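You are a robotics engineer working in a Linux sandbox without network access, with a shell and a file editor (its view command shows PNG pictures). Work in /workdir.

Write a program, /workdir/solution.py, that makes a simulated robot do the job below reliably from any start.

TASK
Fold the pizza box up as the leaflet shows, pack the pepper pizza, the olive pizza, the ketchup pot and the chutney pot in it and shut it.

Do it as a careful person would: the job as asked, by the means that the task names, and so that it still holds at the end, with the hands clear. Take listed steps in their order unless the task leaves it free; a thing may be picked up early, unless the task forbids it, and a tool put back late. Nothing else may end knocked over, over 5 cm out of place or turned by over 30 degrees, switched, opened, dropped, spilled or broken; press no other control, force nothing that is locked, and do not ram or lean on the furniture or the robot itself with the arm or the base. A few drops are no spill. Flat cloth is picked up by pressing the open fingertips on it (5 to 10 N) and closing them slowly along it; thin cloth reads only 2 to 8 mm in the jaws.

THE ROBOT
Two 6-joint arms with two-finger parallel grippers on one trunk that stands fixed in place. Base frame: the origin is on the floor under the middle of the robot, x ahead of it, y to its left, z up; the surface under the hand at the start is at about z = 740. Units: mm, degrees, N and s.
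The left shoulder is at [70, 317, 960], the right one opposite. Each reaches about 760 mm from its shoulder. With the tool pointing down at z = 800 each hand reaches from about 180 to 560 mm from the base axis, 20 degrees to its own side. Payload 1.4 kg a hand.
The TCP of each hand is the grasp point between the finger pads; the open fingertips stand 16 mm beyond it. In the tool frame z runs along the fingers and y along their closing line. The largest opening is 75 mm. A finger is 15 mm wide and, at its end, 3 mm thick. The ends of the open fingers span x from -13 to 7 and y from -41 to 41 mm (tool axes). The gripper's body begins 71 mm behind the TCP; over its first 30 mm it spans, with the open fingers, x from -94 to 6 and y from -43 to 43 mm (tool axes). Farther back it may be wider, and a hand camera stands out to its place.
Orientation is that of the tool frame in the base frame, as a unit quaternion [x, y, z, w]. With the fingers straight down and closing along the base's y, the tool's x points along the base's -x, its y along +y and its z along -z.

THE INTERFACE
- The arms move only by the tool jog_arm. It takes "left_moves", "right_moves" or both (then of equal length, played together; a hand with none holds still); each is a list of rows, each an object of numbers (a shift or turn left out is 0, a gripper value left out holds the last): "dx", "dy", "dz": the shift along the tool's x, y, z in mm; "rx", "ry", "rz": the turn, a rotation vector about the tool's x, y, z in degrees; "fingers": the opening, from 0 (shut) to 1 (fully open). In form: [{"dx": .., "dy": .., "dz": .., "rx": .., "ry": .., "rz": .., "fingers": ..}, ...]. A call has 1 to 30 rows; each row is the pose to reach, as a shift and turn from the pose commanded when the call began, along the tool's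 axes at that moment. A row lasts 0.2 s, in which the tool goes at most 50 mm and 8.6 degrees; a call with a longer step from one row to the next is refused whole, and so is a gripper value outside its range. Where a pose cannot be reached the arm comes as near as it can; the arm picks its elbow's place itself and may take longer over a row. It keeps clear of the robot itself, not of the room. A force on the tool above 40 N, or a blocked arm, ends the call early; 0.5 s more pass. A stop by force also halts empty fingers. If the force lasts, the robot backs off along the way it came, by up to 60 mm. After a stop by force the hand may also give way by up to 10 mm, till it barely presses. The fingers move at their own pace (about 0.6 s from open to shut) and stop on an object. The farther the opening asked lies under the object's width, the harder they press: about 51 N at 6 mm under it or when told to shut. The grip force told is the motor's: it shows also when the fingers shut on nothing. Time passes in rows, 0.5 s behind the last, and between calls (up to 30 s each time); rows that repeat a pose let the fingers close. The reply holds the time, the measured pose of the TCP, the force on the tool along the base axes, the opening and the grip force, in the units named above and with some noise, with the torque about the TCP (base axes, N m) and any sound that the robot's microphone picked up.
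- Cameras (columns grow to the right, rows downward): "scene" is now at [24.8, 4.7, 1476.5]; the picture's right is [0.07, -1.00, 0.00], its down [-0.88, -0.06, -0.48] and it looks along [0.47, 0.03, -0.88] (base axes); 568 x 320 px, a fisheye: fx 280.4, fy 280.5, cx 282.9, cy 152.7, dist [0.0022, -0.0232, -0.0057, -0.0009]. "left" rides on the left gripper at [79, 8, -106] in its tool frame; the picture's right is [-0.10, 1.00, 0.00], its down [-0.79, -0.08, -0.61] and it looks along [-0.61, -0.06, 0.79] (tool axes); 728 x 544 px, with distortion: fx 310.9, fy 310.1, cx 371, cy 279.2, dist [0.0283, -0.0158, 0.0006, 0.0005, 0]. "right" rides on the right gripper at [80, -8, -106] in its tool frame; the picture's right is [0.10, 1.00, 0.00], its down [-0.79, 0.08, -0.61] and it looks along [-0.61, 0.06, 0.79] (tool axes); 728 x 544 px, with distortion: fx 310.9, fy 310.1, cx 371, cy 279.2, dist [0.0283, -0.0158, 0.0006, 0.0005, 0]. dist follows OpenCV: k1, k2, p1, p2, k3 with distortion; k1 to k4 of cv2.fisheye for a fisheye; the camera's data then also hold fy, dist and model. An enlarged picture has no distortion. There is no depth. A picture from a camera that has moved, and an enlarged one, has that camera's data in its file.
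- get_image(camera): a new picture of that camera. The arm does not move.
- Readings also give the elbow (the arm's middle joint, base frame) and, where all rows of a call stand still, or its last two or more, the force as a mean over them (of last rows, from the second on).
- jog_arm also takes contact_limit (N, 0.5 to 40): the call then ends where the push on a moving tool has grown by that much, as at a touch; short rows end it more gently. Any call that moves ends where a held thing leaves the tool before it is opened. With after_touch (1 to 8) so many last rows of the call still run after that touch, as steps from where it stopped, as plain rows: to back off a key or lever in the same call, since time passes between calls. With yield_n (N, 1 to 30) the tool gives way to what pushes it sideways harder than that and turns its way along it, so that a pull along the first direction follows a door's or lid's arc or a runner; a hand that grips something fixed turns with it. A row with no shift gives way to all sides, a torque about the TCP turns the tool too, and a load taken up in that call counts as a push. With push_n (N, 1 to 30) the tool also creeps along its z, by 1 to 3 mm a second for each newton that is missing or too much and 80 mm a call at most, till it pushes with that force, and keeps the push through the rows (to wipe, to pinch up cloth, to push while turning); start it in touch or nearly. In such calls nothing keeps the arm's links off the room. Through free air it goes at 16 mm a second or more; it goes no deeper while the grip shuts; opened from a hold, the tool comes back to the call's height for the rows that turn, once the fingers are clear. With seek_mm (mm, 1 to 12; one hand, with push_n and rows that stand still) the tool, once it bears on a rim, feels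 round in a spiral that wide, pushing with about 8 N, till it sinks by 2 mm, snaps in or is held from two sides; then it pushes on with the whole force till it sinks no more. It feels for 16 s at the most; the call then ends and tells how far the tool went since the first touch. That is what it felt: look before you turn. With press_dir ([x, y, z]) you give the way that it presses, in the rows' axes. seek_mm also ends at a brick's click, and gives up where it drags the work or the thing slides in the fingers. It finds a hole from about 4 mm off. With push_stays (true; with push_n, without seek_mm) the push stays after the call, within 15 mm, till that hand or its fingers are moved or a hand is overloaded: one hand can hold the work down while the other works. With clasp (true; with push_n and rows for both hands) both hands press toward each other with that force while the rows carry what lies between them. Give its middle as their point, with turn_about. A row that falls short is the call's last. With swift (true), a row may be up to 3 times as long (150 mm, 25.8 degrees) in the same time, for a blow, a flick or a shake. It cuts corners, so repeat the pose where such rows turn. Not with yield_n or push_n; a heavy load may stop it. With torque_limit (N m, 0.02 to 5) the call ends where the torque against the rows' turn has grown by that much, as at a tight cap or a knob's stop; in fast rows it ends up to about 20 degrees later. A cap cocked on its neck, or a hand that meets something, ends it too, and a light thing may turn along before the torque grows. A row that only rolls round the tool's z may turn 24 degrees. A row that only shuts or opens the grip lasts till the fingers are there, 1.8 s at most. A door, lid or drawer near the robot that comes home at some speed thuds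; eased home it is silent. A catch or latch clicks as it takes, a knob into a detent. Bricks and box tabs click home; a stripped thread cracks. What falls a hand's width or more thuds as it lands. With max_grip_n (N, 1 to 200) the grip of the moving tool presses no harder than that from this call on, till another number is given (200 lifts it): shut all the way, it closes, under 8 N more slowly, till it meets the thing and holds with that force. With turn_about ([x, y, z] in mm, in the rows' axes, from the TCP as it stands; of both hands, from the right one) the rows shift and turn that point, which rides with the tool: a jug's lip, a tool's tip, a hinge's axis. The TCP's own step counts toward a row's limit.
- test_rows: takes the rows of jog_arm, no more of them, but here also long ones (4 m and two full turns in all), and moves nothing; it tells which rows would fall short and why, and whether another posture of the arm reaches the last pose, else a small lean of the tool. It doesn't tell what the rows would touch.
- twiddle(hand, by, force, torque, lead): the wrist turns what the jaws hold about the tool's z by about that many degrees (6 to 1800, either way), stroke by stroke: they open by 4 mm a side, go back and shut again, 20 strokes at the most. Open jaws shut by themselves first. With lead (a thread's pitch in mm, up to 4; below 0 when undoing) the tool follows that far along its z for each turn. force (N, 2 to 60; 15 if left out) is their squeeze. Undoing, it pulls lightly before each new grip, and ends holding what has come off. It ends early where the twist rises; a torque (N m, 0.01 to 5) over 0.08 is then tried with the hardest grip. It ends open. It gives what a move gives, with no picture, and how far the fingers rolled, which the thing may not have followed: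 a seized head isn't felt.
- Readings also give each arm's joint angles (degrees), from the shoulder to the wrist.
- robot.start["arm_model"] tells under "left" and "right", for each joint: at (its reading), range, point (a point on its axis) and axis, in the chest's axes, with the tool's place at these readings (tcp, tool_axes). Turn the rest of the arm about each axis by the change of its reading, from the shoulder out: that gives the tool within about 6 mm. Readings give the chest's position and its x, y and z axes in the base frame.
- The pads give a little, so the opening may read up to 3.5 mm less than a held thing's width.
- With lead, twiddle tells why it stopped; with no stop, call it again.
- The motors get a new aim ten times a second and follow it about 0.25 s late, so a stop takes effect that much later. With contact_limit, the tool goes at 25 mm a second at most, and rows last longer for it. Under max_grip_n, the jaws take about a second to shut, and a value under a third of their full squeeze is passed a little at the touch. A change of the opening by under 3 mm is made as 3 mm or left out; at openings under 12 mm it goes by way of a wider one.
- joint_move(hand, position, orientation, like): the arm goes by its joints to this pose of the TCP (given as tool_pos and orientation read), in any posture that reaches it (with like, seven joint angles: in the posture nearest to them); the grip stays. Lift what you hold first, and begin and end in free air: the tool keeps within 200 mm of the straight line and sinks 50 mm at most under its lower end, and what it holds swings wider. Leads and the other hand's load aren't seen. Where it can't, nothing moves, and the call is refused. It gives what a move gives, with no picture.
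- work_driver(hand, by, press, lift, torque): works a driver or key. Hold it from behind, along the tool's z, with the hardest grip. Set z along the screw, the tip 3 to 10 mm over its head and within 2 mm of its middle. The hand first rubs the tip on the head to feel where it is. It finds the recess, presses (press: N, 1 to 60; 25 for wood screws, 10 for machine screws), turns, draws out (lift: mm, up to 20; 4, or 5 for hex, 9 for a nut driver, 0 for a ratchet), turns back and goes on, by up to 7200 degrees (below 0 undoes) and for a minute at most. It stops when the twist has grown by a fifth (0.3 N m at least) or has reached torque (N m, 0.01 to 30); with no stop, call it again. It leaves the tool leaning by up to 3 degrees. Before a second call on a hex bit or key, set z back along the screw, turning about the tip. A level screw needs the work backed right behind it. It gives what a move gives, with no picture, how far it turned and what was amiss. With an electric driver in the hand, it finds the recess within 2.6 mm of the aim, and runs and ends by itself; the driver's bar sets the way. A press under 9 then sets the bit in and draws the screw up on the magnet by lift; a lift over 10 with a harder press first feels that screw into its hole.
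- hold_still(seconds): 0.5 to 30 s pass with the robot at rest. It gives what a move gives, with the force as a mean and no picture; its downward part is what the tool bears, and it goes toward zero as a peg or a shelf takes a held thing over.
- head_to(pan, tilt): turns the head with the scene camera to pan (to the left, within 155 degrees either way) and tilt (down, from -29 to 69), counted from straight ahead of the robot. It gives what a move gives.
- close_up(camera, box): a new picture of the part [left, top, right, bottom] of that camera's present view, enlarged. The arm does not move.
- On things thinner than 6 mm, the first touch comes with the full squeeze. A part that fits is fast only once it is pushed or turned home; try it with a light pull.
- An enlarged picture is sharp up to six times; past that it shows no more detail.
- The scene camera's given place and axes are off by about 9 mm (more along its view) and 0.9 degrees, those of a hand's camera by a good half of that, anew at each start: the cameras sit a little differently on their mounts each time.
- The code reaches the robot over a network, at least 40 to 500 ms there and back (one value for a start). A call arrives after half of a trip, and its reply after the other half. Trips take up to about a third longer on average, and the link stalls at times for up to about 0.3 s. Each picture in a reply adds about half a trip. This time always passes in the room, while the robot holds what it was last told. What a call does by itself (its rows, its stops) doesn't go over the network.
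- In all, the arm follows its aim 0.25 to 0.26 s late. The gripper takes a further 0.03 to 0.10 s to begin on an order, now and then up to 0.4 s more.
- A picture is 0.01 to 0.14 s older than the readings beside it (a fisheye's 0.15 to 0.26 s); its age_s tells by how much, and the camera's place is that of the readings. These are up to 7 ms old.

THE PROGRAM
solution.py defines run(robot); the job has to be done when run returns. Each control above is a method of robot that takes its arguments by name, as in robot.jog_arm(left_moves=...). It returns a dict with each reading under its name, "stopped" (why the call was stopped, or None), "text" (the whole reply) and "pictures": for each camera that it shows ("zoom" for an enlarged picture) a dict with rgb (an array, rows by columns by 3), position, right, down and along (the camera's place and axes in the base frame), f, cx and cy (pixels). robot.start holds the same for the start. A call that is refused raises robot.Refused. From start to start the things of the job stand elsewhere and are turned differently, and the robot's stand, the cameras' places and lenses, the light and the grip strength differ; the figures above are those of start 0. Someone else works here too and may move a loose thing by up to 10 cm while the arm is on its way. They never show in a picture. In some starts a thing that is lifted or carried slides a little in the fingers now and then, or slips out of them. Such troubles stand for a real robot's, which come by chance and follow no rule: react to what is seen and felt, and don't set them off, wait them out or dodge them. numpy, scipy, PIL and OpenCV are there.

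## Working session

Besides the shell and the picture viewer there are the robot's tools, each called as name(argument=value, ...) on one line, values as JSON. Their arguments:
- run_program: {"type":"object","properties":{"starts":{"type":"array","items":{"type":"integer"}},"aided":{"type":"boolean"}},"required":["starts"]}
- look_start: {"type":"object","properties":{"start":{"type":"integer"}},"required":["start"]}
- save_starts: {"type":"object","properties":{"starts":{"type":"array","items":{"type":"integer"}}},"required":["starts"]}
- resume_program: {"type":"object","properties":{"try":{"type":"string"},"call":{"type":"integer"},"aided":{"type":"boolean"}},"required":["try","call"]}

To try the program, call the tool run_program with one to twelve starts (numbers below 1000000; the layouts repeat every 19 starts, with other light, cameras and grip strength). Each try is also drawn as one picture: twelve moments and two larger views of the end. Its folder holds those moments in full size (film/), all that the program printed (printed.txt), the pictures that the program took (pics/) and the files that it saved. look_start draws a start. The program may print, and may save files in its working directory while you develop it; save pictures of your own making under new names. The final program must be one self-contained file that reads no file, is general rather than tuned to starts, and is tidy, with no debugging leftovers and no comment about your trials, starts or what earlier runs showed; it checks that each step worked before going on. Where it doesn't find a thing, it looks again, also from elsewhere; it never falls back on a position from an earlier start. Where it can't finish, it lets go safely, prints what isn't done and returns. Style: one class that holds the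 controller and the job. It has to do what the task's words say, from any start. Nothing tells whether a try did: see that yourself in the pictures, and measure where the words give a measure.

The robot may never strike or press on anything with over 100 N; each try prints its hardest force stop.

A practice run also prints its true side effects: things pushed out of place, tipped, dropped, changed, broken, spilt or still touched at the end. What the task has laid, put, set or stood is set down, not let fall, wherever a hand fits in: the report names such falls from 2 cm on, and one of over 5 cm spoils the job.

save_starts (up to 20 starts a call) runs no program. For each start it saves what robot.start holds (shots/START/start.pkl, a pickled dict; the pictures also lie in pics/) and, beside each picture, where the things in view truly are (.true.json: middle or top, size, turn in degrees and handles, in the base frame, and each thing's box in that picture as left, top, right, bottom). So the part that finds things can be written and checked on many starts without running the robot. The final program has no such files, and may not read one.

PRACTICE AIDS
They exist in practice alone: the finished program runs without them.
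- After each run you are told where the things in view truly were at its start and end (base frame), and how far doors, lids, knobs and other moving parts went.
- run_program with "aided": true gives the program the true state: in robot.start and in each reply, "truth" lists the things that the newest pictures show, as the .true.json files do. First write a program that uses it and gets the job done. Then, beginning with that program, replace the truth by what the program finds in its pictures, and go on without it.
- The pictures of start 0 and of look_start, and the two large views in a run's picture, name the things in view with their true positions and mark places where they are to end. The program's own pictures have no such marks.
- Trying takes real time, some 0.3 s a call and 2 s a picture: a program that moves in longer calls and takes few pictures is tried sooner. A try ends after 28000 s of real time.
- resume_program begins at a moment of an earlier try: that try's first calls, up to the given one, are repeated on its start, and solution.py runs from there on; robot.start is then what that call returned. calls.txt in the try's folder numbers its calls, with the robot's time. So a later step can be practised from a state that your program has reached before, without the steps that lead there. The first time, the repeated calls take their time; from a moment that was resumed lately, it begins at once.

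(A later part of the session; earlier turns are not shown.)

```bash
cd /workdir; cat src/c_see.py src/d_plan.py src/e_fold.py
```

```text
    # ---------------------------------------------------------------- pictures

    def picture(self, camera):
        """A hand camera's picture without distortion, and with the camera's calibrated place."""
        raw = self.call('get_image', camera=camera)['pictures'][camera]
        lens = vec([raw['f'], 0, raw['cx']], [0, raw['fy'], raw['cy']], [0, 0, 1])
        position, axes = self.read_pose(camera)
        view = {'rgb': cv2.undistort(raw['rgb'], lens, np.array(raw['dist'])), 'camera': camera,
                'f': vec(raw['f'], raw['fy']), 'c': vec(raw['cx'], raw['cy']),
                'q': self.solve(camera, position, axes), 'opening': self.reading[camera + '_grip_width'],
                'given': ((raw['position'] - position) @ axes, axes.T @ vec(raw['right'], raw['down'], raw['along']).T)}
        view['position'], view['axes'] = self.camera_pose(view, self.offsets[camera], self.mounts[camera])
        return view

    def camera_pose(self, view, offsets, mount):
        position, axes = view['given'][0] + mount[:3], turn(mount[3:]) @ view['given'][1]
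        if view['camera'] == 'scene':
            return position, axes
        tcp, tool, _ = self.chain(view['camera'], view['q'] + offsets)
        return tcp + tool @ position, tool @ axes

    @staticmethod
    def project(view, points, slack=None):
        """Pixels and depths of points; the slack shifts and turns the camera."""
        position, axes = view['position'], view['axes']
        if slack is not None:
            position, axes = position + slack[..., None, :3], turn(slack[..., 3:]) @ axes
        local = (points - position) @ axes
        depth = np.maximum(local[..., 2], 1e-3)
        if 'fisheye' not in view:
            return local[..., :2] / depth[..., None] * view['f'] + view['c'], depth
        aside = np.hypot(local[..., 0], local[..., 1]) + 1e-9
        angle = np.arctan2(aside, local[..., 2])
        radius = angle * np.polyval(np.r_[view['fisheye'][::-1], 1], angle ** 2)
        return local[..., :2] * (radius / aside)[..., None] * view['f'] + view['c'], depth

    @staticmethod
    def sample(image, pixels, order=1, outside=0.0):
        return map_coordinates(image, [pixels[..., 1], pixels[..., 0]], order=order, cval=outside)

    def fit_flat(self, view, spread):
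        """Fits a camera's shift and turn to the outline of the flat blank. Gives them, their weights and the
        number of outline points that agree."""
        _, places, outward = self.rim
        origin, frame = self.box_frame()
        points, normals = origin + (places + CARD / 2 * Z) @ frame.T, outward @ frame.T
        rgb = view['rgb'].astype(np.float32)
        blue = cv2.GaussianBlur(rgb[..., 2], (0, 0), 0.7)
        dark = cv2.morphologyEx((rgb.max(2) < 0.45 * np.percentile(blue, 85)).astype(np.uint8), cv2.MORPH_OPEN, np.ones((9, 9)))
        hidden = cv2.dilate(dark, np.ones((9, 9)))
        size = vec(*blue.shape[::-1])

        def outline(slack, every=1):
            pixels, depth = self.project(view, points[::every], slack)
            along = unit(self.project(view, points[::every] + np.cross(Z, normals[::every]), slack)[0] - pixels + 1e-9)
            across = np.stack([-along[..., 1], along[..., 0]], -1)
            return pixels, along, across, (depth > 30) & ((pixels > 5) & (pixels < size - 5)).all(-1)

        def refine(slack):
            for reach in (20, 14, 9, 6, 4, 3):
                pixels, along, across, seen = outline(slack)
                steps = np.arange(-reach - 1, reach + 1.1, 0.5)
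                line = pixels[:, None] + across[:, None] * steps[:, None]
                profile = np.mean([self.sample(blue, line + shift * along[:, None]) for shift in (-2, 0, 2)], 0)
                drop = (profile[:, :-4] - profile[:, 4:]) * (self.sample(hidden, line[:, 2:-2], 0, 1) == 0)
                steps = steps[2:-2]
                best = np.argmax(np.minimum(drop, 60) * np.exp(-(steps / reach) ** 2 / 2) + 0.05 * drop, 1)
                peak = drop[np.arange(len(best)), best]
                seen &= peak > 15
                weight = np.maximum(drop - peak[:, None] / 2, 0) * (abs(steps - steps[best][:, None]) < 2.1)
                target = (pixels * across).sum(1) + weight @ steps / (weight.sum(1) + 1e-9)
                for _ in range(5):
                    trials = slack + np.vstack([np.zeros(6), 0.01 * np.eye(6)])
                    errors = (self.project(view, points[seen], trials)[0] * across[seen]).sum(-1) - target[seen]
                    slopes = (errors[1:] - errors[0]) / 0.01
                    trust = 1 / (1 + (errors[0] / max(reach / 5, 0.7)) ** 2) ** 2
                    prior = np.diag(1.5 * reach / spread ** 2)
                    weights = slopes * trust @ slopes.T
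                    slack = slack - np.linalg.solve(weights + prior, slopes * trust @ errors[0] + prior @ slack)
            return slack, weights, int((abs(errors[0]) < 1).sum())

        guesses = self.random.normal(size=(2500, 6)) * spread * self.random.uniform(0.3, 1.2, (2500, 1))
        pixels, _, across, seen = outline(guesses, 4)
        soft = cv2.GaussianBlur(blue, (0, 0), 4)
        drop = self.sample(soft, pixels - 7 * across) - self.sample(soft, pixels + 7 * across)
        score = (np.clip(drop, -15, 45) * seen * (self.sample(hidden, pixels, 0, 1) == 0)).sum(1)
        return max((refine(guess) for guess in guesses[np.argsort(-score)[:4]]), key=lambda fit: fit[2])

    def fingertip_pixels(self, views):
        """Where the tips of the open fingers show: they stay dark in all pictures of that hand."""
        grey = np.max([view['rgb'].mean(2) for view in views], 0).astype(np.float32)
        tcp, tool, _ = self.chain(views[-1]['camera'], views[-1]['q'] + self.offsets[views[-1]['camera']])
        found = []
        for pixel in self.project(views[-1], tcp + vec([7, -39, TIP], [7, 39, TIP]) @ tool.T)[0]:
            left, top = pixel.astype(int) - 36
            window = cv2.resize(grey[top:top + 86, left:left + 72], None, fx=4, fy=4, interpolation=cv2.INTER_CUBIC)
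            dark = window < (np.percentile(window[-60:], 15) + np.percentile(window, 70)) / 2
            labels = cv2.connectedComponents(cv2.morphologyEx(dark.astype(np.uint8), cv2.MORPH_OPEN, np.ones((9, 9))))[1]
            rows, columns = np.nonzero(labels == 1 + np.bincount(labels[-8:].ravel(), minlength=2)[1:].argmax())
            if len(rows) == 0 or rows.min() == 0:
                return None
            found.append([left + (columns[rows < rows.min() + 10].mean() + 0.5) / 4 - 0.5, top + rows.min() / 4 - 0.5])
        return np.array(found)

    def hand_errors(self, fits, tips, offsets, mount, box):
        """Weighted misfits of a hand's calibration with its pictures of the blank."""
        errors = [offsets / [1.5, 1.5, 2, 3, 3, 3], mount / [5, 5, 6, 0.5, 0.5, 0.5]]
        origin, frame = self.box_frame(box)
        for view, position, axes, whiten in fits:
            p, r = self.camera_pose(view, offsets, mount)
            errors.append(whiten @ np.r_[p - origin - frame @ position, turn_vector(r @ (frame @ axes).T)])
        if tips is not None:
            camera = dict(view, position=view['given'][0] + mount[:3], axes=turn(mount[3:]) @ view['given'][1])
            errors.append((self.project(camera, vec([7, -39, TIP], [7, 39, TIP]))[0] - tips).ravel() / 0.7)
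        return np.concatenate(errors)

    def measure_camera(self, view, spread):
        """A camera's pose in the box frame, by the flat blank, or None."""
        slack, weights, agreeing = self.fit_flat(view, spread)
        if agreeing < 90:
            return None
        scatter = 4 * np.linalg.inv(weights + 1e-4 * np.eye(6)) + np.diag(vec(1.2, 1.2, 1.2, 0.25, 0.25, 0.25) ** 2)
        axes = self.box_frame()[1].T @ turn(slack[3:]) @ view['axes']
        return view, self.in_box(view['position'] + slack[:3]), axes, np.linalg.inv(np.linalg.cholesky(scatter))

    def lookouts(self, hand, count):
        """Unlike postures from which the hand's camera sees much of the blank."""
        n = 1500
        places = self.in_room(self.random.uniform([-170, -260, 90], [170, 200, 150], (n, 3)))
        tilts = self.random.uniform(-38, 38, (n, 3)) * [1, 1, 0]
        axes = turn(tilts) @ about(2, self.random.uniform(-180, 180, n)) @ np.diag([-1.0, 1, -1])
        q = self.solve(hand, places, axes)
        keep = (self.joint_margin(hand, q) > 10) & (self.clearance(hand, q, OPEN) > 45)
        q, places, axes = q[keep], places[keep], axes[keep]
        outline = self.in_room(self.rim[1][::6])
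        outline = outline[outline[:, 0] > PLATFORM[1, 0]]
        local = ((outline - places[:, None]) @ axes - [80, 0, -106]) @ about(1, -37.7)
        seen = ((abs(local[..., 1]) < 1.1 * local[..., 2]) & (local[..., 0] < 0.85 * local[..., 2])
                & (local[..., 0] > -0.15 * local[..., 2]) & (local[..., 2] < 420)).sum(1)
        q = q[np.argsort(-seen)[:max(len(q) // 3, count)]]
        chosen = [q[0]]
        while len(chosen) < min(count, len(q)):
            distances = np.linalg.norm((q[:, None] - np.array(chosen)) * [1.5, 1.5, 1.5, 1, 1, 0.6], axis=-1)
            chosen.append(q[distances.min(1).argmax()])
        return sorted(chosen, key=lambda posture: posture[5])

    def calibrate_hand(self, hand):
        """Finds the hand's joint offsets and its camera's mount from pictures of the flat blank."""
        views, fits, tips = [], [], None
        for q in self.lookouts(hand, 6):
            self.travel(hand, np.r_[q, OPEN], rest=2)
            views.append(self.picture(hand))
            fit = self.measure_camera(views[-1], vec(14, 14, 12, 2.6, 2.6, 2.6) * (1, 0.7, 0.5)[min(len(fits), 2)])
            if fit:
                fits.append(fit)
                tips = self.fingertip_pixels(views) if len(views) > 2 else None
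                values = least_squares(lambda v: self.hand_errors(fits, tips, v[:6], v[6:], self.box), np.zeros(12),
                                       loss='soft_l1', f_scale=2).x
                self.offsets[hand], self.mounts[hand] = values[:6], values[6:]
        if len(fits) < 3:
            raise Trouble(f'the {hand} camera does not make out the blank')
        return fits, tips

    # ---------------------------------------------------------------- choosing hands and postures

    @staticmethod
    def tool_axes(push, back=0.0, lean=0.0, flip=1):
        """Fingers down and closing along the way of the push; leaning back from that way, and sideways."""
        upright = np.stack([np.cross(flip * push, -Z), flip * push, -Z], 1)
        return turn(back * np.cross(push, Z)) @ upright @ about(1, lean)

    @staticmethod
    def option(axes, places, opening, finger=0, cost=0.0, **more):
        """One way to do a step: the places that a fingertip passes in the box frame, with the tool's axes."""
        places = np.array(places, float)
        axes = np.broadcast_to(axes, (len(places), 3, 3))
        return dict(axes=axes, tcp=places - axes @ vec(0, finger * opening / 2, TIP), opening=opening,
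                    finger=finger, cost=cost, **more)

    def clear_of_card(self, options, angles, skip, wanted=8.0):
        """The options in which the hand keeps off the panels that it isn't meant to touch."""
        balls = self.hand_balls(options[0]['opening'])
        middles = np.array([o['tcp'][:, None] + balls[:, :3] @ o['axes'].transpose(0, 2, 1) for o in options])
        distance = (self.card_distance(middles, angles, skip) - balls[:, 3]).min((1, 2))
        return [dict(o, cost=o['cost'] + max(wanted - d, 0) / wanted) for o, d in zip(options, distance) if d > 0]

    @staticmethod
    def tightness(room, least, ample):
        """The cost of having little room."""
        return np.where(room > least, 5 * np.maximum((ample - room) / (ample - least), 0) ** 3, np.inf)

    def rate(self, hand, options, boxes, avoid=None):
        """The cost of each option for a hand, with the box at each of these places; and the joint angles."""
        origin, frame = self.box_frame(boxes)
        frame = frame[:, None, None]
        tcp = origin[:, None, None] + apply(frame, [o['tcp'] for o in options])
        q = self.solve(hand, tcp, frame @ np.array([o['axes'] for o in options]))
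        margin = self.joint_margin(hand, q).min(-1)
        usable = (margin > 1) & (abs(np.diff(q[..., 5])).max(-1, initial=0) < 150)
        middles, radii = self.arm_balls(hand, q[usable], options[0]['opening'])
        room = np.full(margin.shape, -1.0)
        avoid = self.loose_things() if avoid is None else avoid
        near = self.things_distance(middles, [name for name in self.things if name not in avoid]) + 8
        room[usable] = (np.minimum(self.room_distance(middles), near) - radii).min((-1, -2))
        cost = [o['cost'] for o in options] + self.tightness(margin, 1, 15) + self.tightness(room, 4, 26)
        if 'foot' in options[0]:
            feet = origin[:, None] + apply(frame[:, 0], [o['foot'] for o in options])
            cost = cost + self.tightness(self.table_room(feet), 6, 25)
        return cost, q

    def choose(self, works, holds, boxes, fares, hands=HANDS):
        """The cheapest place for the box, with an option for the working hand and one for the other."""
        best = (np.inf,)
        for hand in hands:
            work_cost, work_q = self.rate(hand, works, boxes)
            order = np.argsort(work_cost.min(1) + fares)[:60]
            order = order[np.isfinite(work_cost[order].min(1))]
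            if len(order) == 0:
                continue
            if holds is None:
                n, i = order[0], work_cost[order[0]].argmin()
                best = min(best, (fares[n] + work_cost[n, i], boxes[n], dict(works[i], hand=hand), None), key=lambda plan: plan[0])
                continue
            hold_cost, hold_q = self.rate(OTHER[hand], holds, boxes[order])
            bound = work_cost[order].min(1) + hold_cost.min(1) + fares[order]
            for m in np.argsort(bound)[:16]:
                if bound[m] >= best[0]:
                    break
                n = order[m]
                i, j = (np.argsort(cost)[:min(50, np.isfinite(cost).sum())] for cost in (work_cost[n], hold_cost[m]))
                gap = self.gap(self.arm_balls(hand, work_q[n, i][:, None], works[0]['opening']),
                               self.arm_balls(OTHER[hand], hold_q[m, j][None, :, -1:], holds[0]['opening'])).min(-1)
                total = fares[n] + work_cost[n, i][:, None] + hold_cost[m, j] + self.tightness(gap, 18, 60)
                a, b = np.unravel_index(total.argmin(), total.shape)
                if total[a, b] < best[0]:
                    best = (total[a, b], boxes[n], dict(works[i[a]], hand=hand), dict(holds[j[b]], hand=OTHER[hand]))
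        return best

    def hold_options(self, spots, angles):
        """Ways to press the base on the table with the shut fingers."""
        options = []
        tilts = [(0, 0)] + list(itertools.product((20, 36), range(0, 360, 45)))
        for spot, (tilt, toward), roll in itertools.product(spots, tilts, range(0, 360, 60)):
            axes = turn(tilt * vec(*cos_sin(toward), 0)) @ about(2, roll) @ np.diag([-1.0, 1, -1])
            options.append(self.option(axes, [vec(*spot[:2], CARD + 60), vec(*spot[:2], CARD)], 0, cost=spot[2] + (tilt / 50) ** 2, spot=vec(*spot[:2], CARD), foot=vec(*spot[:2], 0)))
        return self.clear_of_card(options, angles, ['base'] + [name for name in angles if self.lies_flat(name, angles)])

    def lies_flat(self, name, angles):
        return name == 'base' or (abs(angles[name]) < 8 and self.lies_flat(PANELS[name][0], angles))

    # ---------------------------------------------------------------- strokes

    def on_panel(self, name, point, **changes):
        """Where a point of the flat blank lies in the box frame, with some creases at other angles."""
        angles = dict(self.angles, **{key.replace('_', ' '): value for key, value in changes.items()})
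        axes, shift = self.panel_frames(angles)[name]
        return shift + axes @ vec(*point)

    def stroke(self, way, place, force=(0, 0, 0), opening=None, axes=None):
        """The waypoint for the working fingertip of an option at a place in the box frame, or in the option's own."""
        origin, frame = self.box_frame(way.get('frame'))
        return self.waypoint(way['hand'], origin + frame @ place, frame @ (way['axes'][0] if axes is None else axes),
                             way['opening'] if opening is None else opening, way['finger'], frame @ vec(*force))

    def felt(self, way):
        """Where the working fingertip is, in the box frame."""
        return self.in_box(self.fingertip(way['hand'], way['finger']))

    def press(self, hold):
        """Presses the base on the table."""
        hand, spot = hold['hand'], hold['spot']
        self.settle(hand, self.stroke(hold, spot + 10 * Z))
        self.move({hand: [self.stroke(hold, spot - 3 * Z)]}, 5)
        spot = self.felt(hold)
        self.move({hand: [self.stroke(hold, spot, -force * Z) for force in (8, 16, 24)]}, 8)
        self.bear_down(hand, self.stroke(hold, spot, -24 * Z), 0, 23)
        self.st('hold', hand)

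    def let_up(self, hold):
        spot = self.felt(hold)
        self.move({hold['hand']: [self.stroke(hold, spot, -6 * Z), self.stroke(hold, spot + 8 * Z), self.stroke(hold, spot + 68 * Z)]}, 20)

    def ear_pose(self, ear, flip, lean, angle, side):
        """The place between the fingertips and the tool's axes that hold an ear at these angles of its own and of its side."""
        sign, end = SIDES[ear.split()[0]], 1 if 'back' in ear else -1
        axes, shift = self.panel_frames({**self.angles, ear: angle, PANELS[ear][0]: side})[ear]
        grasp = np.stack([flip * end * Y, np.cross(-sign * X, flip * end * Y), -sign * X], 1) @ about(1, -flip * lean)
        return shift + axes @ vec(sign * 131, end * (93.1 + 40 - lean / 8), CARD / 2), axes @ grasp

    def ear_options(self, ear):
        """Ways to take an ear from above and turn it in, all the way or a part of it."""
        options, start = [], self.angles[ear]
        grasps = [(1, 0), (1, 14), (1, 28), (-1, -24), (-1, -12), (-1, 0), (-1, 12), (-1, 24)]
        for (flip, lean), askew, (most, cost) in itertools.product(grasps, (0, 24), ((145, 0), (132, 0.6), (100, 1.4), (80, 1.8))):
            if most > 100 or start < 30:
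                above = self.ear_pose(ear, flip, lean, start, 86)[0] + 50 * Z
                places, axes = zip(*[self.ear_pose(ear, flip, lean, angle, 86) for angle in np.linspace(start + askew, most, 5)])
                options.append(self.option(np.array([axes[0], *axes]), [above, *places], 44, cost=cost + (lean / 40) ** 2 + askew / 80,
                                           flip=flip, lean=lean, most=most, askew=askew))
        return options

    def fold_ear(self, way, ear):
        hand, side, most = way['hand'], self.angles[PANELS[ear][0]], way['most']

        def hold(angle, side, opening, height=0.0, askew=0.0):
            place = self.ear_pose(ear, way['flip'], way['lean'], angle, side)[0]
            axes = self.ear_pose(ear, way['flip'], way['lean'], angle + askew, side)[1]
            return self.stroke(way, place + height * Z, opening=opening, axes=axes)

        start, upright = self.angles[ear], max(side, 84)
        self.settle(hand, hold(start, side, 44, 30, way['askew']))
        self.move({hand: [hold(start, side, 44, 0, way['askew']), hold(start, side, 16, 0, way['askew']),
                          hold(start + way['askew'], upright, 0)]}, 10, rest=4, max_grip_n=25)
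        self.st('grip', hand)
        start += way['askew']
        for part in np.array_split(np.linspace(start, most, 24), 3):
            self.move({hand: [hold(angle, upright, 0) for angle in part]}, 12)
            self.st(f'ear {part[-1]:.0f}', hand)
        self.snap()
        self.call('hold_still', seconds=20 if most == 132 else 8)
        rest = 0.62 * most
        self.move({hand: [hold(angle, upright, 0) for angle in np.linspace(most, rest, 10)] + [hold(rest, upright, 30)] * 3 + [hold(rest, upright, 30, 55)]}, 15)
        self.st('rest', hand)

    def front_options(self):
        """Ways to raise the front wall with one finger and to fold its inner wall down with the other."""
        path = [(-185, 95, 0), (-185, 35, 0), (-155, 80, -18), (-152, 2, 14), (-98, 45, 14), (-98, 45, 40), (-98, 22, 0), (-98, 75, 0)]
        return [self.option([self.tool_axes(Y, back, lean, flip) for _, _, back in path], [(x, y, z) for y, z, _ in path], OPEN, -flip,
                            (lean / 45) ** 2 + abs(x) / 100, x=x, lean=lean, flip=flip)
                for x, lean, flip in itertools.product((-20, 0, 20), (-30, -15, 0, 15, 30), (1, -1))]

    def lift_front(self, way):
        """Pulls the front wall off the table by the upright inner wall."""
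        hand, wall = way['hand'], self.angles['front wall']
        slope = wall + self.angles['wall top']

        def hold(share, opening, height=0.0):
            angle, upright = wall + share * (56 - wall), slope + share * (108 - slope)
            place = self.on_panel('inner wall', (way['x'], -178, CARD / 2), front_wall=angle, wall_top=upright - angle)
            axes = self.tool_axes(Y, np.clip(90 - upright, -18, 14), way['lean'], way['flip'])
            return self.stroke(dict(way, finger=0), place + height * Z, opening=opening, axes=axes)

        self.settle(hand, hold(0, 50, 35))
        self.move({hand: [hold(0, 50), hold(0, 16), hold(0, 0)]}, 10, rest=4, max_grip_n=30)
        self.st('grip', hand)
        self.move({hand: [hold(share, 0) for share in np.linspace(0, 1, 12)]}, 8, rest=2)
        self.st('lifted', hand)
        self.move({hand: [hold(share, 0) for share in np.linspace(1, 0.5, 5)] + [hold(0.5, 40)] * 3 + [hold(0.5, 40, 40)]}, 10)
        self.st('rest', hand)

    def lock_front(self, way):
        hand, x = way['hand'], way['x']

        def spot(y, z, back, opening=OPEN, push=0.0, down=0.0, asked=None):
            axes = self.tool_axes(Y, back, way['lean'], way['flip'])
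            row = self.stroke(way, vec(x, y, z), push * Y, opening, axes)
            row[:6] += self.spring(hand, row[:6], vec(0, -way['finger'] * opening / 2, TIP), -down * Z)
            return np.r_[row[:6], opening if asked is None else asked]

        def behind(angle):
            _, y, z = self.on_panel('front wall', (0, -152, -1), front_wall=angle)
            height = min(z - 4, 16)
            return spot(y + height * 0.25, min(z - height + max(angle - 70, 0) / 2, 45), 14, push=2 + angle / 30)

        wall = self.angles['front wall']
        _, y, z = self.on_panel('front wall', (0, -152, -1))
        self.move({hand: [spot(y - 12, 75, 14)]}, 20)
        self.settle(hand, spot(y - 12, z + 15, 14))
        self.move({hand: [spot(y - 12, max(z - 16, 1), 14)]}, 10)
        self.move({hand: [behind(angle) for angle in np.linspace(wall, 90, 12)]}, 8)
        self.st('wall', hand, way['finger'])
        self.move({hand: [spot(-98.1, 44, back, push=5) for back in (20, 27, 34, 40)]}, 8)
        self.st('tilted', hand, way['finger'])
        self.snap()
        rows = []
        for slope, back, radius in ((36, 40, 33), (20, 34, 33), (0, 23, 33), (-20, 15, 33), (-35, 11, 34), (-50, 7, 36), (-60, 3, 39)):
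            c, s = cos_sin(slope)
            ahead, z = 8.2 + radius * c - 1.5 * s, 52 + radius * s + 1.5 * c + (4 if slope > 30 else 0)
            tilt = cos_sin(back)
            rows += [spot(-98.1, z - ahead * tilt[1] / tilt[0], back, ahead / tilt[0], 4, 6 * c * (slope < 10))] * 2
        self.move({hand: rows}, 6, max_grip_n=200)
        self.st('down', hand, way['finger']); self.st('   B', hand, -way['finger'])
        self.heard = ''
        for height in (14, 11, 8):
            self.move({hand: [spot(-98.1, height, 0, 28, 3)]}, 6, max_grip_n=200)
            self.move({hand: [spot(-98.1, height, 0, 12, 3, 0, 0)]}, 4, rest=6)
            self.st('pinch', hand, way['finger'])
            if self.reading[hand + '_grip_width'] < 12:
                self.move({hand: [spot(-98.1, height, 0, 10, 0, 0, 0)]}, rest=10, max_grip_n=4)
                self.st('eased', hand, way['finger'])
                if 'click' not in self.heard:
                    self.move({hand: [spot(-98.1, height - 3, 0, 10, 0, 8, 0)]}, 3, rest=4, max_grip_n=8)
                    self.st('dragged', hand, way['finger'])
            if 'click' in self.heard:
                break
        self.move({hand: [spot(-98.1 - gap, 14, 0, 10 + 2 * gap) for gap in (5, 10, 15)] + [spot(-113, 80, 0, 40)]}, 15, max_grip_n=200)
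        self.st('rest', hand, way['finger'])
        return 'click' in self.heard
```

```bash
cd /workdir; cat src/f_straddle.py src/g_slide.py src/h_pack.py
```

```text
    def straddle_options(self, name):
        """Ways to fold a panel with one hand: one finger pins its parent down, the other takes its edge."""
        hinge, push, width, shifts = self.crease_of(name)
        options = []
        for shift, lean, flip in itertools.product(shifts, (-30, -15, 0, 15, 30), (1, -1)):
            if name.endswith('wall') and (lean > 0 or shift != -flip * (30 + 0.7 * lean)):
                continue
            middle = hinge + shift * np.cross(push, Z)
            near, far = middle + (OPEN - 6 - width) * push, middle + (width + 6) * push
            axes = [self.tool_axes(push, -tilt, lean, flip) for tilt in (0, 0, 20, self.TILT, self.TILT)]
            options.append(self.option(axes, [near + 65 * Z, near, near, near, far], OPEN, flip, (lean / 45) ** 2,
                                       foot=middle + 15 * push, hinge=middle, push=push, width=width, lean=lean, flip=flip))
        return options

    @staticmethod
    def crease_of(name):
        """A flat panel's crease, the way from its edge to the crease, its width and places along it."""
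        if name == 'flap':
            return vec(0, 329.5, CARD / 2), -Y, 41.9, (-45, 0, 45)
        if name.endswith('wall'):
            shifts = (-30, -19.5, -9, 9, 19.5, 30)
            return (vec(0, -149, CARD / 2), Y, 50, shifts) if name == 'inner wall' else (vec(0, -96.6, CARD / 2), Y, 55, shifts)
        sign = SIDES[name.split()[0]]
        if name.endswith('wing'):
            return vec(sign * 97.1, 252, CARD / 2), -sign * X, 42.2, (-32, 0, 32)
        return vec(sign * 101.6, 0, CARD / 2), -sign * X, 49.9, (-60, -30, 0, 30, 60)

    def span(self, width, foothold, depth, angle):
        """The tool's tilt and opening at which the outer finger holds a panel at this angle, its edge so deep in the jaws."""
        c, s = cos_sin(angle)
        ahead, up = foothold + width * c + CARD / 2 * s, width * s - CARD / 2 * c - CARD / 2
        tilt = min(np.degrees(np.arctan2(up, ahead) - np.arcsin(min(depth / np.hypot(ahead, up), 1))), self.TILT)
        if angle - tilt < 90 and angle < 90 + self.TILT:
            return tilt, np.dot((ahead, up), cos_sin(tilt))
        radius = min((foothold * cos_sin(self.TILT)[1] + CARD) / max(cos_sin(angle - self.TILT)[1], 0.1), width - 12)
        ahead, up = foothold + radius * c + CARD / 2 * s, radius * s - CARD / 2 * c - CARD / 2
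        return np.degrees(np.arctan2(up, ahead)), np.hypot(ahead, up)

    def straddle(self, way, angle, goal, dwell=0):
        hand, flip, push, width = way['hand'], way['flip'], way['push'], way['width']
        frame = self.box_frame()[1]
        c, s = cos_sin(angle)
        for foothold in np.arange(width + 7, 0, -0.5):
            depth = min(width * s, max(width - foothold * cos_sin(self.TILT)[1], 12))
            if self.span(width, foothold, depth, angle)[1] < OPEN - 6:
                break
        foot = way['hinge'] + foothold * push + (CARD / 2 + 6 * abs(cos_sin(way['lean'])[1])) * Z

        def pose(place, tilt, opening, press, lift, asked):
            axes = self.tool_axes(push, -tilt, way['lean'], flip)
            row = self.stroke(way, place, -press * Z, opening, axes)
            q = self.stroke(way, place, opening=opening, axes=axes)[:6]
            row[:6] += self.spring(hand, q, vec(0, -flip * opening / 2, TIP), frame @ axes @ (-lift * Z))
            return np.r_[row[:6], asked]

        tilt, opening = self.span(width, foothold, depth, angle)
        lift = -3 if angle < 6 else 0
        self.settle(hand, pose(foot + 8 * Z, tilt, OPEN, 0, 0, OPEN))
        self.move({hand: [pose(foot - 3 * Z, tilt, OPEN, 0, 0, OPEN)]}, 4)
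        foot = self.felt(way)
        trim = self.trim[hand]
        self.move({hand: [pose(foot, tilt, OPEN, press, lift, OPEN) for press in (10, 24)]}, 6)
        self.bear_down(hand, pose(foot, tilt, OPEN, 24, lift, OPEN), flip, 22)
        self.move({hand: [pose(foot, tilt, opening, 26, lift, opening - 6)]}, 6, rest=3, max_grip_n=self.SQUEEZE)
        self.st(f'squeeze d{foothold:.0f} h{depth:.0f} t{tilt:.0f} w{opening:.0f}', hand, flip); self.st('   B', hand, -flip)
        slack = self.reading[hand + '_grip_width'] - opening
        reached = angle
        while reached < goal:
            rows = []
            for _ in range(3):
                reached = min(reached + 4 + reached / 30, goal)
                tilt, opening = self.span(width, foothold, depth, reached)
                steep = np.clip((reached - tilt - 25) / 25, 0, 1)
                opening += slack * (1 - steep)
                rows.append(pose(foot, tilt, opening, self.PRESS, 3 * (1 - steep), opening - 6 + 4.5 * steep))
                if tilt >= self.TILT and reached - tilt < 42 or tilt > self.TILT + 7:
                    goal = reached
            held = self.move({hand: rows}, 6, holding=True, max_grip_n=self.SQUEEZE + 5 * steep)
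            self.st(f'to {reached:.0f} t{tilt:.0f} w{opening:.0f}', hand, flip); self.st('   B', hand, -flip)
            if not held or self.reading[hand + '_grip_width'] > opening + 4.5:
                break
        if dwell and reached > 120:
            self.call('hold_still', seconds=dwell); self.st('dwell', hand, flip)
        w = self.reading[hand + '_grip_width']
        back = [pose(foot, max(tilt, 25 * steep), o, p, 0, o) for o, p in ((min(w + 8, OPEN), 20), ((w + OPEN) / 2, 15), (OPEN, 10))]
        self.move({hand: back}, 8, max_grip_n=200)
        self.trim[hand] = trim
        self.move({hand: [pose(foot + 8 * Z, max(tilt, 25 * steep), OPEN, 0, 0, OPEN)]}, 8)
        self.st('rest', hand, flip)

    def grip_options(self, sides, ys):
        """Ways to take an upright side from above."""
        options = []
        for side, y, lean, flip in itertools.product(sides, ys, (-32, -16, 0, 16, 32), (1, -1)):
            angle, sign = self.angles[side + ' side'], SIDES[side]
            place = self.on_panel(side + ' side', (sign * 131, y, CARD / 2))
            if angle > 55 and self.things_distance(self.in_room(place - sign * 18 * X)) > 4:
                axes = self.tool_axes(-sign * X, min(90 - angle, 5), lean, flip)
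                options.append(self.option(axes, [place + 55 * Z, place], 30, cost=(lean / 60) ** 2, spot=place, side=side))
        skip = [name for name in PANELS if name.endswith('side') or self.lies_flat(name, self.angles) or abs(self.angles[name]) < 20 and name.endswith('ear')]
        return self.clear_of_card(options, self.angles, skip, 4) if options else []

    def slide(self, goal):
        """Slides the box over the table by one of its sides, toward a new place."""
        boxes = np.linspace(self.box, goal, 9)
        options = self.grip_options(SIDES, (-55, 0, 55))
        plans = []
        for hand in HANDS:
            cost, q = self.rate(hand, options, boxes)
            cost[1:][abs(np.diff(q[:, :, 1, 5], axis=0)) > 90] = np.inf
            worst = np.maximum.accumulate(cost)
            total = worst + 2.0 * np.arange(9)[::-1, None]
            total[:2] = np.inf
            last, best = np.unravel_index(total.argmin(), total.shape)
            plans.append((total[last, best], last, dict(options[best], hand=hand)))
        cost, last, way = min(plans, key=lambda plan: plan[0])
        if not np.isfinite(cost):
            raise Trouble('no hand can move the box')
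        hand, place = way['hand'], way['spot']
        packed = {name: self.relative(pose, self.box) for name, pose in self.things.items() if name not in self.loose_things()}
        self.park(OTHER[hand])
        self.travel(hand, self.stroke(way, place + 55 * Z))
        self.settle(hand, self.stroke(way, place + 30 * Z))
        self.move({hand: [self.stroke(way, place), self.stroke(way, place, opening=0)]}, 12, rest=4, max_grip_n=25)
        rows = []
        for self.box in np.linspace(boxes[0], boxes[last], 16):
            rows.append(self.stroke(way, place + 3 * Z, opening=0))
        self.things.update({name: self.absolute(pose, self.box) for name, pose in packed.items()})
        self.move({hand: rows}, 14)
        self.settle(hand, self.stroke(way, place + Z, opening=0))
        self.st('slid', hand)
        self.move({hand: [self.stroke(way, place + Z)] * 3 + [self.stroke(way, place + 55 * Z)]}, 20)
        return last == 8

    def shape_points(self, angles):
        """Points on the outlines of all panels, in the box frame."""
        points = []
        for name, (axes, shift) in self.panel_frames(angles).items():
            outline = np.array(PANELS[name][3])
            outline = np.vstack([outline, (outline + np.roll(outline, -1, 0)) / 2])
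            points.append(shift + np.c_[outline, np.full(len(outline), CARD / 2)] @ axes.T)
        points = np.vstack(points)
        return points[np.unique(np.round(points / 25), axis=0, return_index=True)[1]]

    def box_room(self, boxes, angles):
        """How much room the box has at these places: from other things, and from falling off the table."""
        origin, frame = self.box_frame(boxes)
        points = origin[..., None, :] + self.shape_points(angles) @ np.swapaxes(frame, -1, -2)
        borne = origin[..., None, :] + BORNE @ np.swapaxes(frame, -1, -2)
        near = self.things_distance(points, [name for name in self.things if name not in self.loose_things()])
        return np.minimum(np.minimum(self.room_distance(points), near).min(-1), self.table_room(borne).min(-1))

    def table_room(self, points):
        normal, distance = self.table_edge
        return points[..., :2] @ normal - distance

    def placements(self, *shapes):
        """Places that the box can be slid to, with room for these shapes too, and the fare for each."""
        steps = np.arange(-240, 241, 30.0)
        moves = np.array(list(itertools.product(steps, steps, np.arange(-45, 46, 15.0))))
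        moves = moves[np.hypot(moves[:, 0], moves[:, 1]) < 260]
        now = self.box_room(self.box, self.angles)
        for share in (1, 0.75, 0.5, 0.25):
            moves = moves[self.box_room(self.box + share * moves, self.angles) > min(now - 3 + 15 * share, 15)]
        moves = np.vstack([np.zeros(3), moves])
        for angles in shapes:
            moves = moves[self.box_room(self.box + moves, angles) > np.where(moves.any(1), 15, 4)]
        fares = moves.any(1) * 1.2 + np.hypot(moves[:, 0], moves[:, 1]) / 250 + abs(moves[:, 2]) / 60
        return self.box + moves, fares

    # ---------------------------------------------------------------- packing

    @staticmethod
    def relative(pose, frame):
        """A pose on the table (x, y, turn), seen from another."""
        return np.r_[(pose[:2] - frame[:2]) @ about(2, frame[2])[:2, :2], pose[2] - frame[2]]

    @staticmethod
    def absolute(pose, frame):
        return np.r_[frame[:2] + about(2, frame[2])[:2, :2] @ pose[:2], frame[2] + pose[2]]

    def loose_things(self):
        """The things that aren't in the box."""
        return [name for name, pose in self.things.items() if name == 'tray' or abs(self.relative(pose, self.box)[:2]).max() > 90]

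    def grasp_options(self, name):
        """Ways to hold a pizza or a pot, in its own frame."""
        middle, depth, opening, step = (18, 7, 70, 180) if name.endswith('pizza') else (29, 12, 66, 30)
        options = []
        for roll, lean in itertools.product(range(0, 360, step), range(-30, 31, 10)):
            axes = about(2, roll) @ self.tool_axes(Y, 0, lean)
            place = middle * Z + axes @ vec(2, 0, depth)
            options.append(self.option(axes, [place + 70 * Z, place], opening, cost=(lean / 35) ** 2, spot=place, lean=lean))
        return options

    def rim_options(self):
        """Ways to hold the tray by its rim, in its own frame."""
        spots = [(sign * 73, y, -sign * X) for sign in (1, -1) for y in (-115, -37, 61)]
        spots += [(x, sign * 148, -sign * Y) for sign in (1, -1) for x in (-45, 0, 45)]
        things = {name: self.relative(pose, self.things['tray']) for name, pose in self.things.items()}
        balls, options = self.hand_balls(26), []
        for (x, y, inward), back, lean, flip in itertools.product(spots, (0, 18), (-32, -16, 0, 16, 32), (1, -1)):
            place, axes = vec(x, y, 6 + abs(lean) / 12), self.tool_axes(inward, back, lean, flip)
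            middles = place + (balls[:, :3] - TIP * Z) @ axes.T + TABLE * Z
            room = (self.things_distance(middles, ['tray'], things) - balls[:, 3]).min()
            if room > 0:
                cost = (lean / 60) ** 2 + back / 40 + self.tightness(room, 0, 10) / 3
                options.append(self.option(axes, [place + 55 * Z, place], 26, cost=cost, spot=place))
        return options

    def tray_outline(self, trays):
        x, y = np.meshgrid(np.linspace(-75, 75, 5), np.linspace(-150, 150, 9))
        origin, frame = self.box_frame(trays)
        return origin[..., None, :] + np.c_[x.ravel(), y.ravel(), np.full(x.size, 2)] @ np.swapaxes(frame, -1, -2)

    def plan_packing(self, names):
        """Where the box and the tray have to stand for one hand to reach both, and how it holds the tray."""
        tray = self.things['tray']
        steps = np.arange(-240, 241, 30.0)
        moves = np.array(list(itertools.product(steps, steps, (-25, 0, 25))))
        moves = moves[np.argsort(np.hypot(moves[:, 0], moves[:, 1]) + abs(moves[:, 2]))[:500]]
        for share in (1, 0.6, 0.3):
            outline = self.tray_outline(tray + share * moves)
            room = np.minimum(self.room_distance(outline), self.table_room(outline) + 30).min(-1)
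            moves = moves[room >= min(room[0] - 2 + 10 * share, 12)]
        boxes, fares = self.placements()
        slots = [self.option(about(2, roll) @ self.tool_axes(Y, 0, lean), [(*place, z) for place in PLACES.values() for z in (12, 90)], 70, cost=(lean / 35) ** 2)
                 for roll in (0, 180) for lean in (-10, 0, 10)]
        rims, plans = self.rim_options(), []
        for hand in HANDS:
            tray_cost = moves.any(1) * 2.5 + np.hypot(moves[:, 0], moves[:, 1]) / 120 + abs(moves[:, 2]) / 50
            for name in names:
                pose = self.relative(self.things[name], tray)
                carried = (abs(pose[:2]) < [75, 150]).all()
                poses = np.array([self.absolute(pose, tray + carried * move) for move in moves])
                tray_cost = tray_cost + self.rate(hand, self.grasp_options(name)[::1 if name.endswith('pizza') else 2], poses, ())[0].min(1)
            rim_cost, q = self.rate(hand, rims, tray + moves, ())
            rim_cost = np.where(abs(q[:, :, 1, 5] - q[0, :, 1, 5]) < 90, np.maximum(rim_cost, rim_cost[0]), np.inf)
            tray_cost[1:] += rim_cost[1:].min(1)
            box_cost = self.rate(hand, slots, boxes)[0].min(1) + fares
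            chosen = np.argsort(box_cost)[:150]
            origin, frame = self.box_frame(boxes[chosen])
            for m in np.argsort(tray_cost)[:40]:
                outline = self.tray_outline(tray + vec(0.5, 1)[:, None] * moves[m]).reshape(-1, 3)
                room = self.card_distance((outline - origin[:, None]) @ frame, self.angles).min(1) if m else np.full(len(chosen), 99)
                total = tray_cost[m] + box_cost[chosen] + self.tightness(room, 12, 35)
                plans.append((total.min(), boxes[chosen[total.argmin()]], tray + moves[m], dict(rims[rim_cost[m].argmin()], hand=hand)))
        return min(plans, key=lambda plan: plan[0])

    def draw_tray(self, way, goal):
        """Slides the tray by its rim."""
        hand, place, start = way['hand'], way['spot'], self.things['tray']

        def hold(tray, opening, height=0.0):
            return self.stroke(dict(way, frame=tray), place + height * Z, opening=opening)

        self.park(OTHER[hand])
        self.travel(hand, hold(start, 26, 55))
        self.settle(hand, hold(start, 26, 18))
        self.settle(hand, hold(start, 26), 6)
        self.move({hand: [hold(start, 0)]}, rest=6, max_grip_n=40)
        self.st('rim', hand)
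        held = self.reading[hand + '_grip_width'] > 0.8
        if held:
            self.move({hand: [hold(tray, 0, 1) for tray in np.linspace(start, goal, 16)]}, 8, rest=2)
            for name, pose in self.things.items():
                if (abs(self.relative(pose, start)[:2]) < [75, 150]).all():
                    self.things[name] = self.absolute(self.relative(pose, start), goal)
        end = self.things['tray']
        self.move({hand: [hold(end, 18, 1)] * 3 + [hold(end, 18, 55)]}, 15)
        return held

    def snugness(self, hand, q, opening, skip):
        """The cost of how near the hand comes to the card and to other things."""
        middles, radii = self.arm_balls(hand, q, opening)
        distance = np.minimum(self.things_distance(middles, skip), self.card_distance(self.in_box(middles), self.angles, ['base']))
        return self.tightness((distance - radii).min((-1, -2)), -1, 8) / 2

    def plan_carry(self, name):
        """The grasp for a thing, and its pose in the box."""
        options = self.grasp_options(name)
        turns = (0, 180) if name.endswith('pizza') else range(0, 360, 30)
        poses = np.array([self.things[name]] + [self.absolute(vec(*PLACES[name], angle), self.box) for angle in turns])
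        plans = []
        for hand in HANDS:
            cost, q = self.rate(hand, options, poses, ())
            cost[0] += self.snugness(hand, q[0], options[0]['opening'], [name, 'tray'])
            cost[1:] += self.snugness(hand, q[1:], options[0]['opening'] - 10, [name])
            total = cost[0] + cost[1:] + abs(q[1:, :, 0, 5] - q[0, :, 0, 5]) / 300
            slot, best = np.unravel_index(total.argmin(), total.shape)
            plans.append((total[slot, best], dict(options[best], hand=hand), poses[1 + slot]))
        return min(plans, key=lambda plan: plan[0])

    def carry(self, name, way, goal):
        """Puts a thing into the box. Tells whether the hand kept it all the way."""
        hand, place, start = way['hand'], way['spot'], self.things[name]
        width = SIZES[name.split()[-1]][1]

        def hold(pose, opening, height=0.0):
            return self.stroke(dict(way, frame=pose), place + height * Z, opening=opening)

        def holding():
            return width - 15 < self.reading[hand + '_grip_width'] < width + 8

        self.park(OTHER[hand])
        self.travel(hand, hold(start, way['opening'], 70))
        self.settle(hand, hold(start, way['opening'], 30))
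        self.settle(hand, hold(start, way['opening']), 8)
        self.move({hand: [hold(start, 0)]}, rest=12, max_grip_n=3 if name.endswith('pizza') else 6)
        self.st('grasp', hand)
        if not holding():
            self.move({hand: [hold(start, way['opening'])] * 3 + [hold(start, way['opening'], 70)]})
            return False
        ends = hold(start, 0, 68), hold(goal, 0, 68)
        between = np.linspace(*ends, 12)
        position, axes, _ = self.chain(hand, between[:, :6])
        level = axes[0] @ np.eye(3)
        rows = []
        for tcp, tool in zip(np.linspace(position[0], position[-1], 12), axes):
            swing = np.degrees(np.arctan2(np.cross(level[:, 1], tool[:, 1])[2], level[:, 1] @ tool[:, 1]))
            rows.append(np.r_[self.solve(hand, tcp, about(2, swing) @ level), 0])
        kept = self.move({hand: rows}, 16, holding=True) and holding()
        if kept:
            self.settle(hand, hold(goal, 0, 40))
            kept = self.move({hand: [hold(goal, 0, -1)]}, 5, rest=2, holding=True) and holding()
        self.st('set', hand)
        here = np.r_[self.aimed_joints(hand), width + 10]
        self.move({hand: [here] * 4})
        self.anchor(hand)
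        position, axes = self.pose(hand)
        self.move({hand: [np.r_[self.solve(hand, position + height * Z, axes), width + 10] for height in (15, 40, 70)]}, 15)
        if kept:
            self.things[name] = goal
        return kept
```

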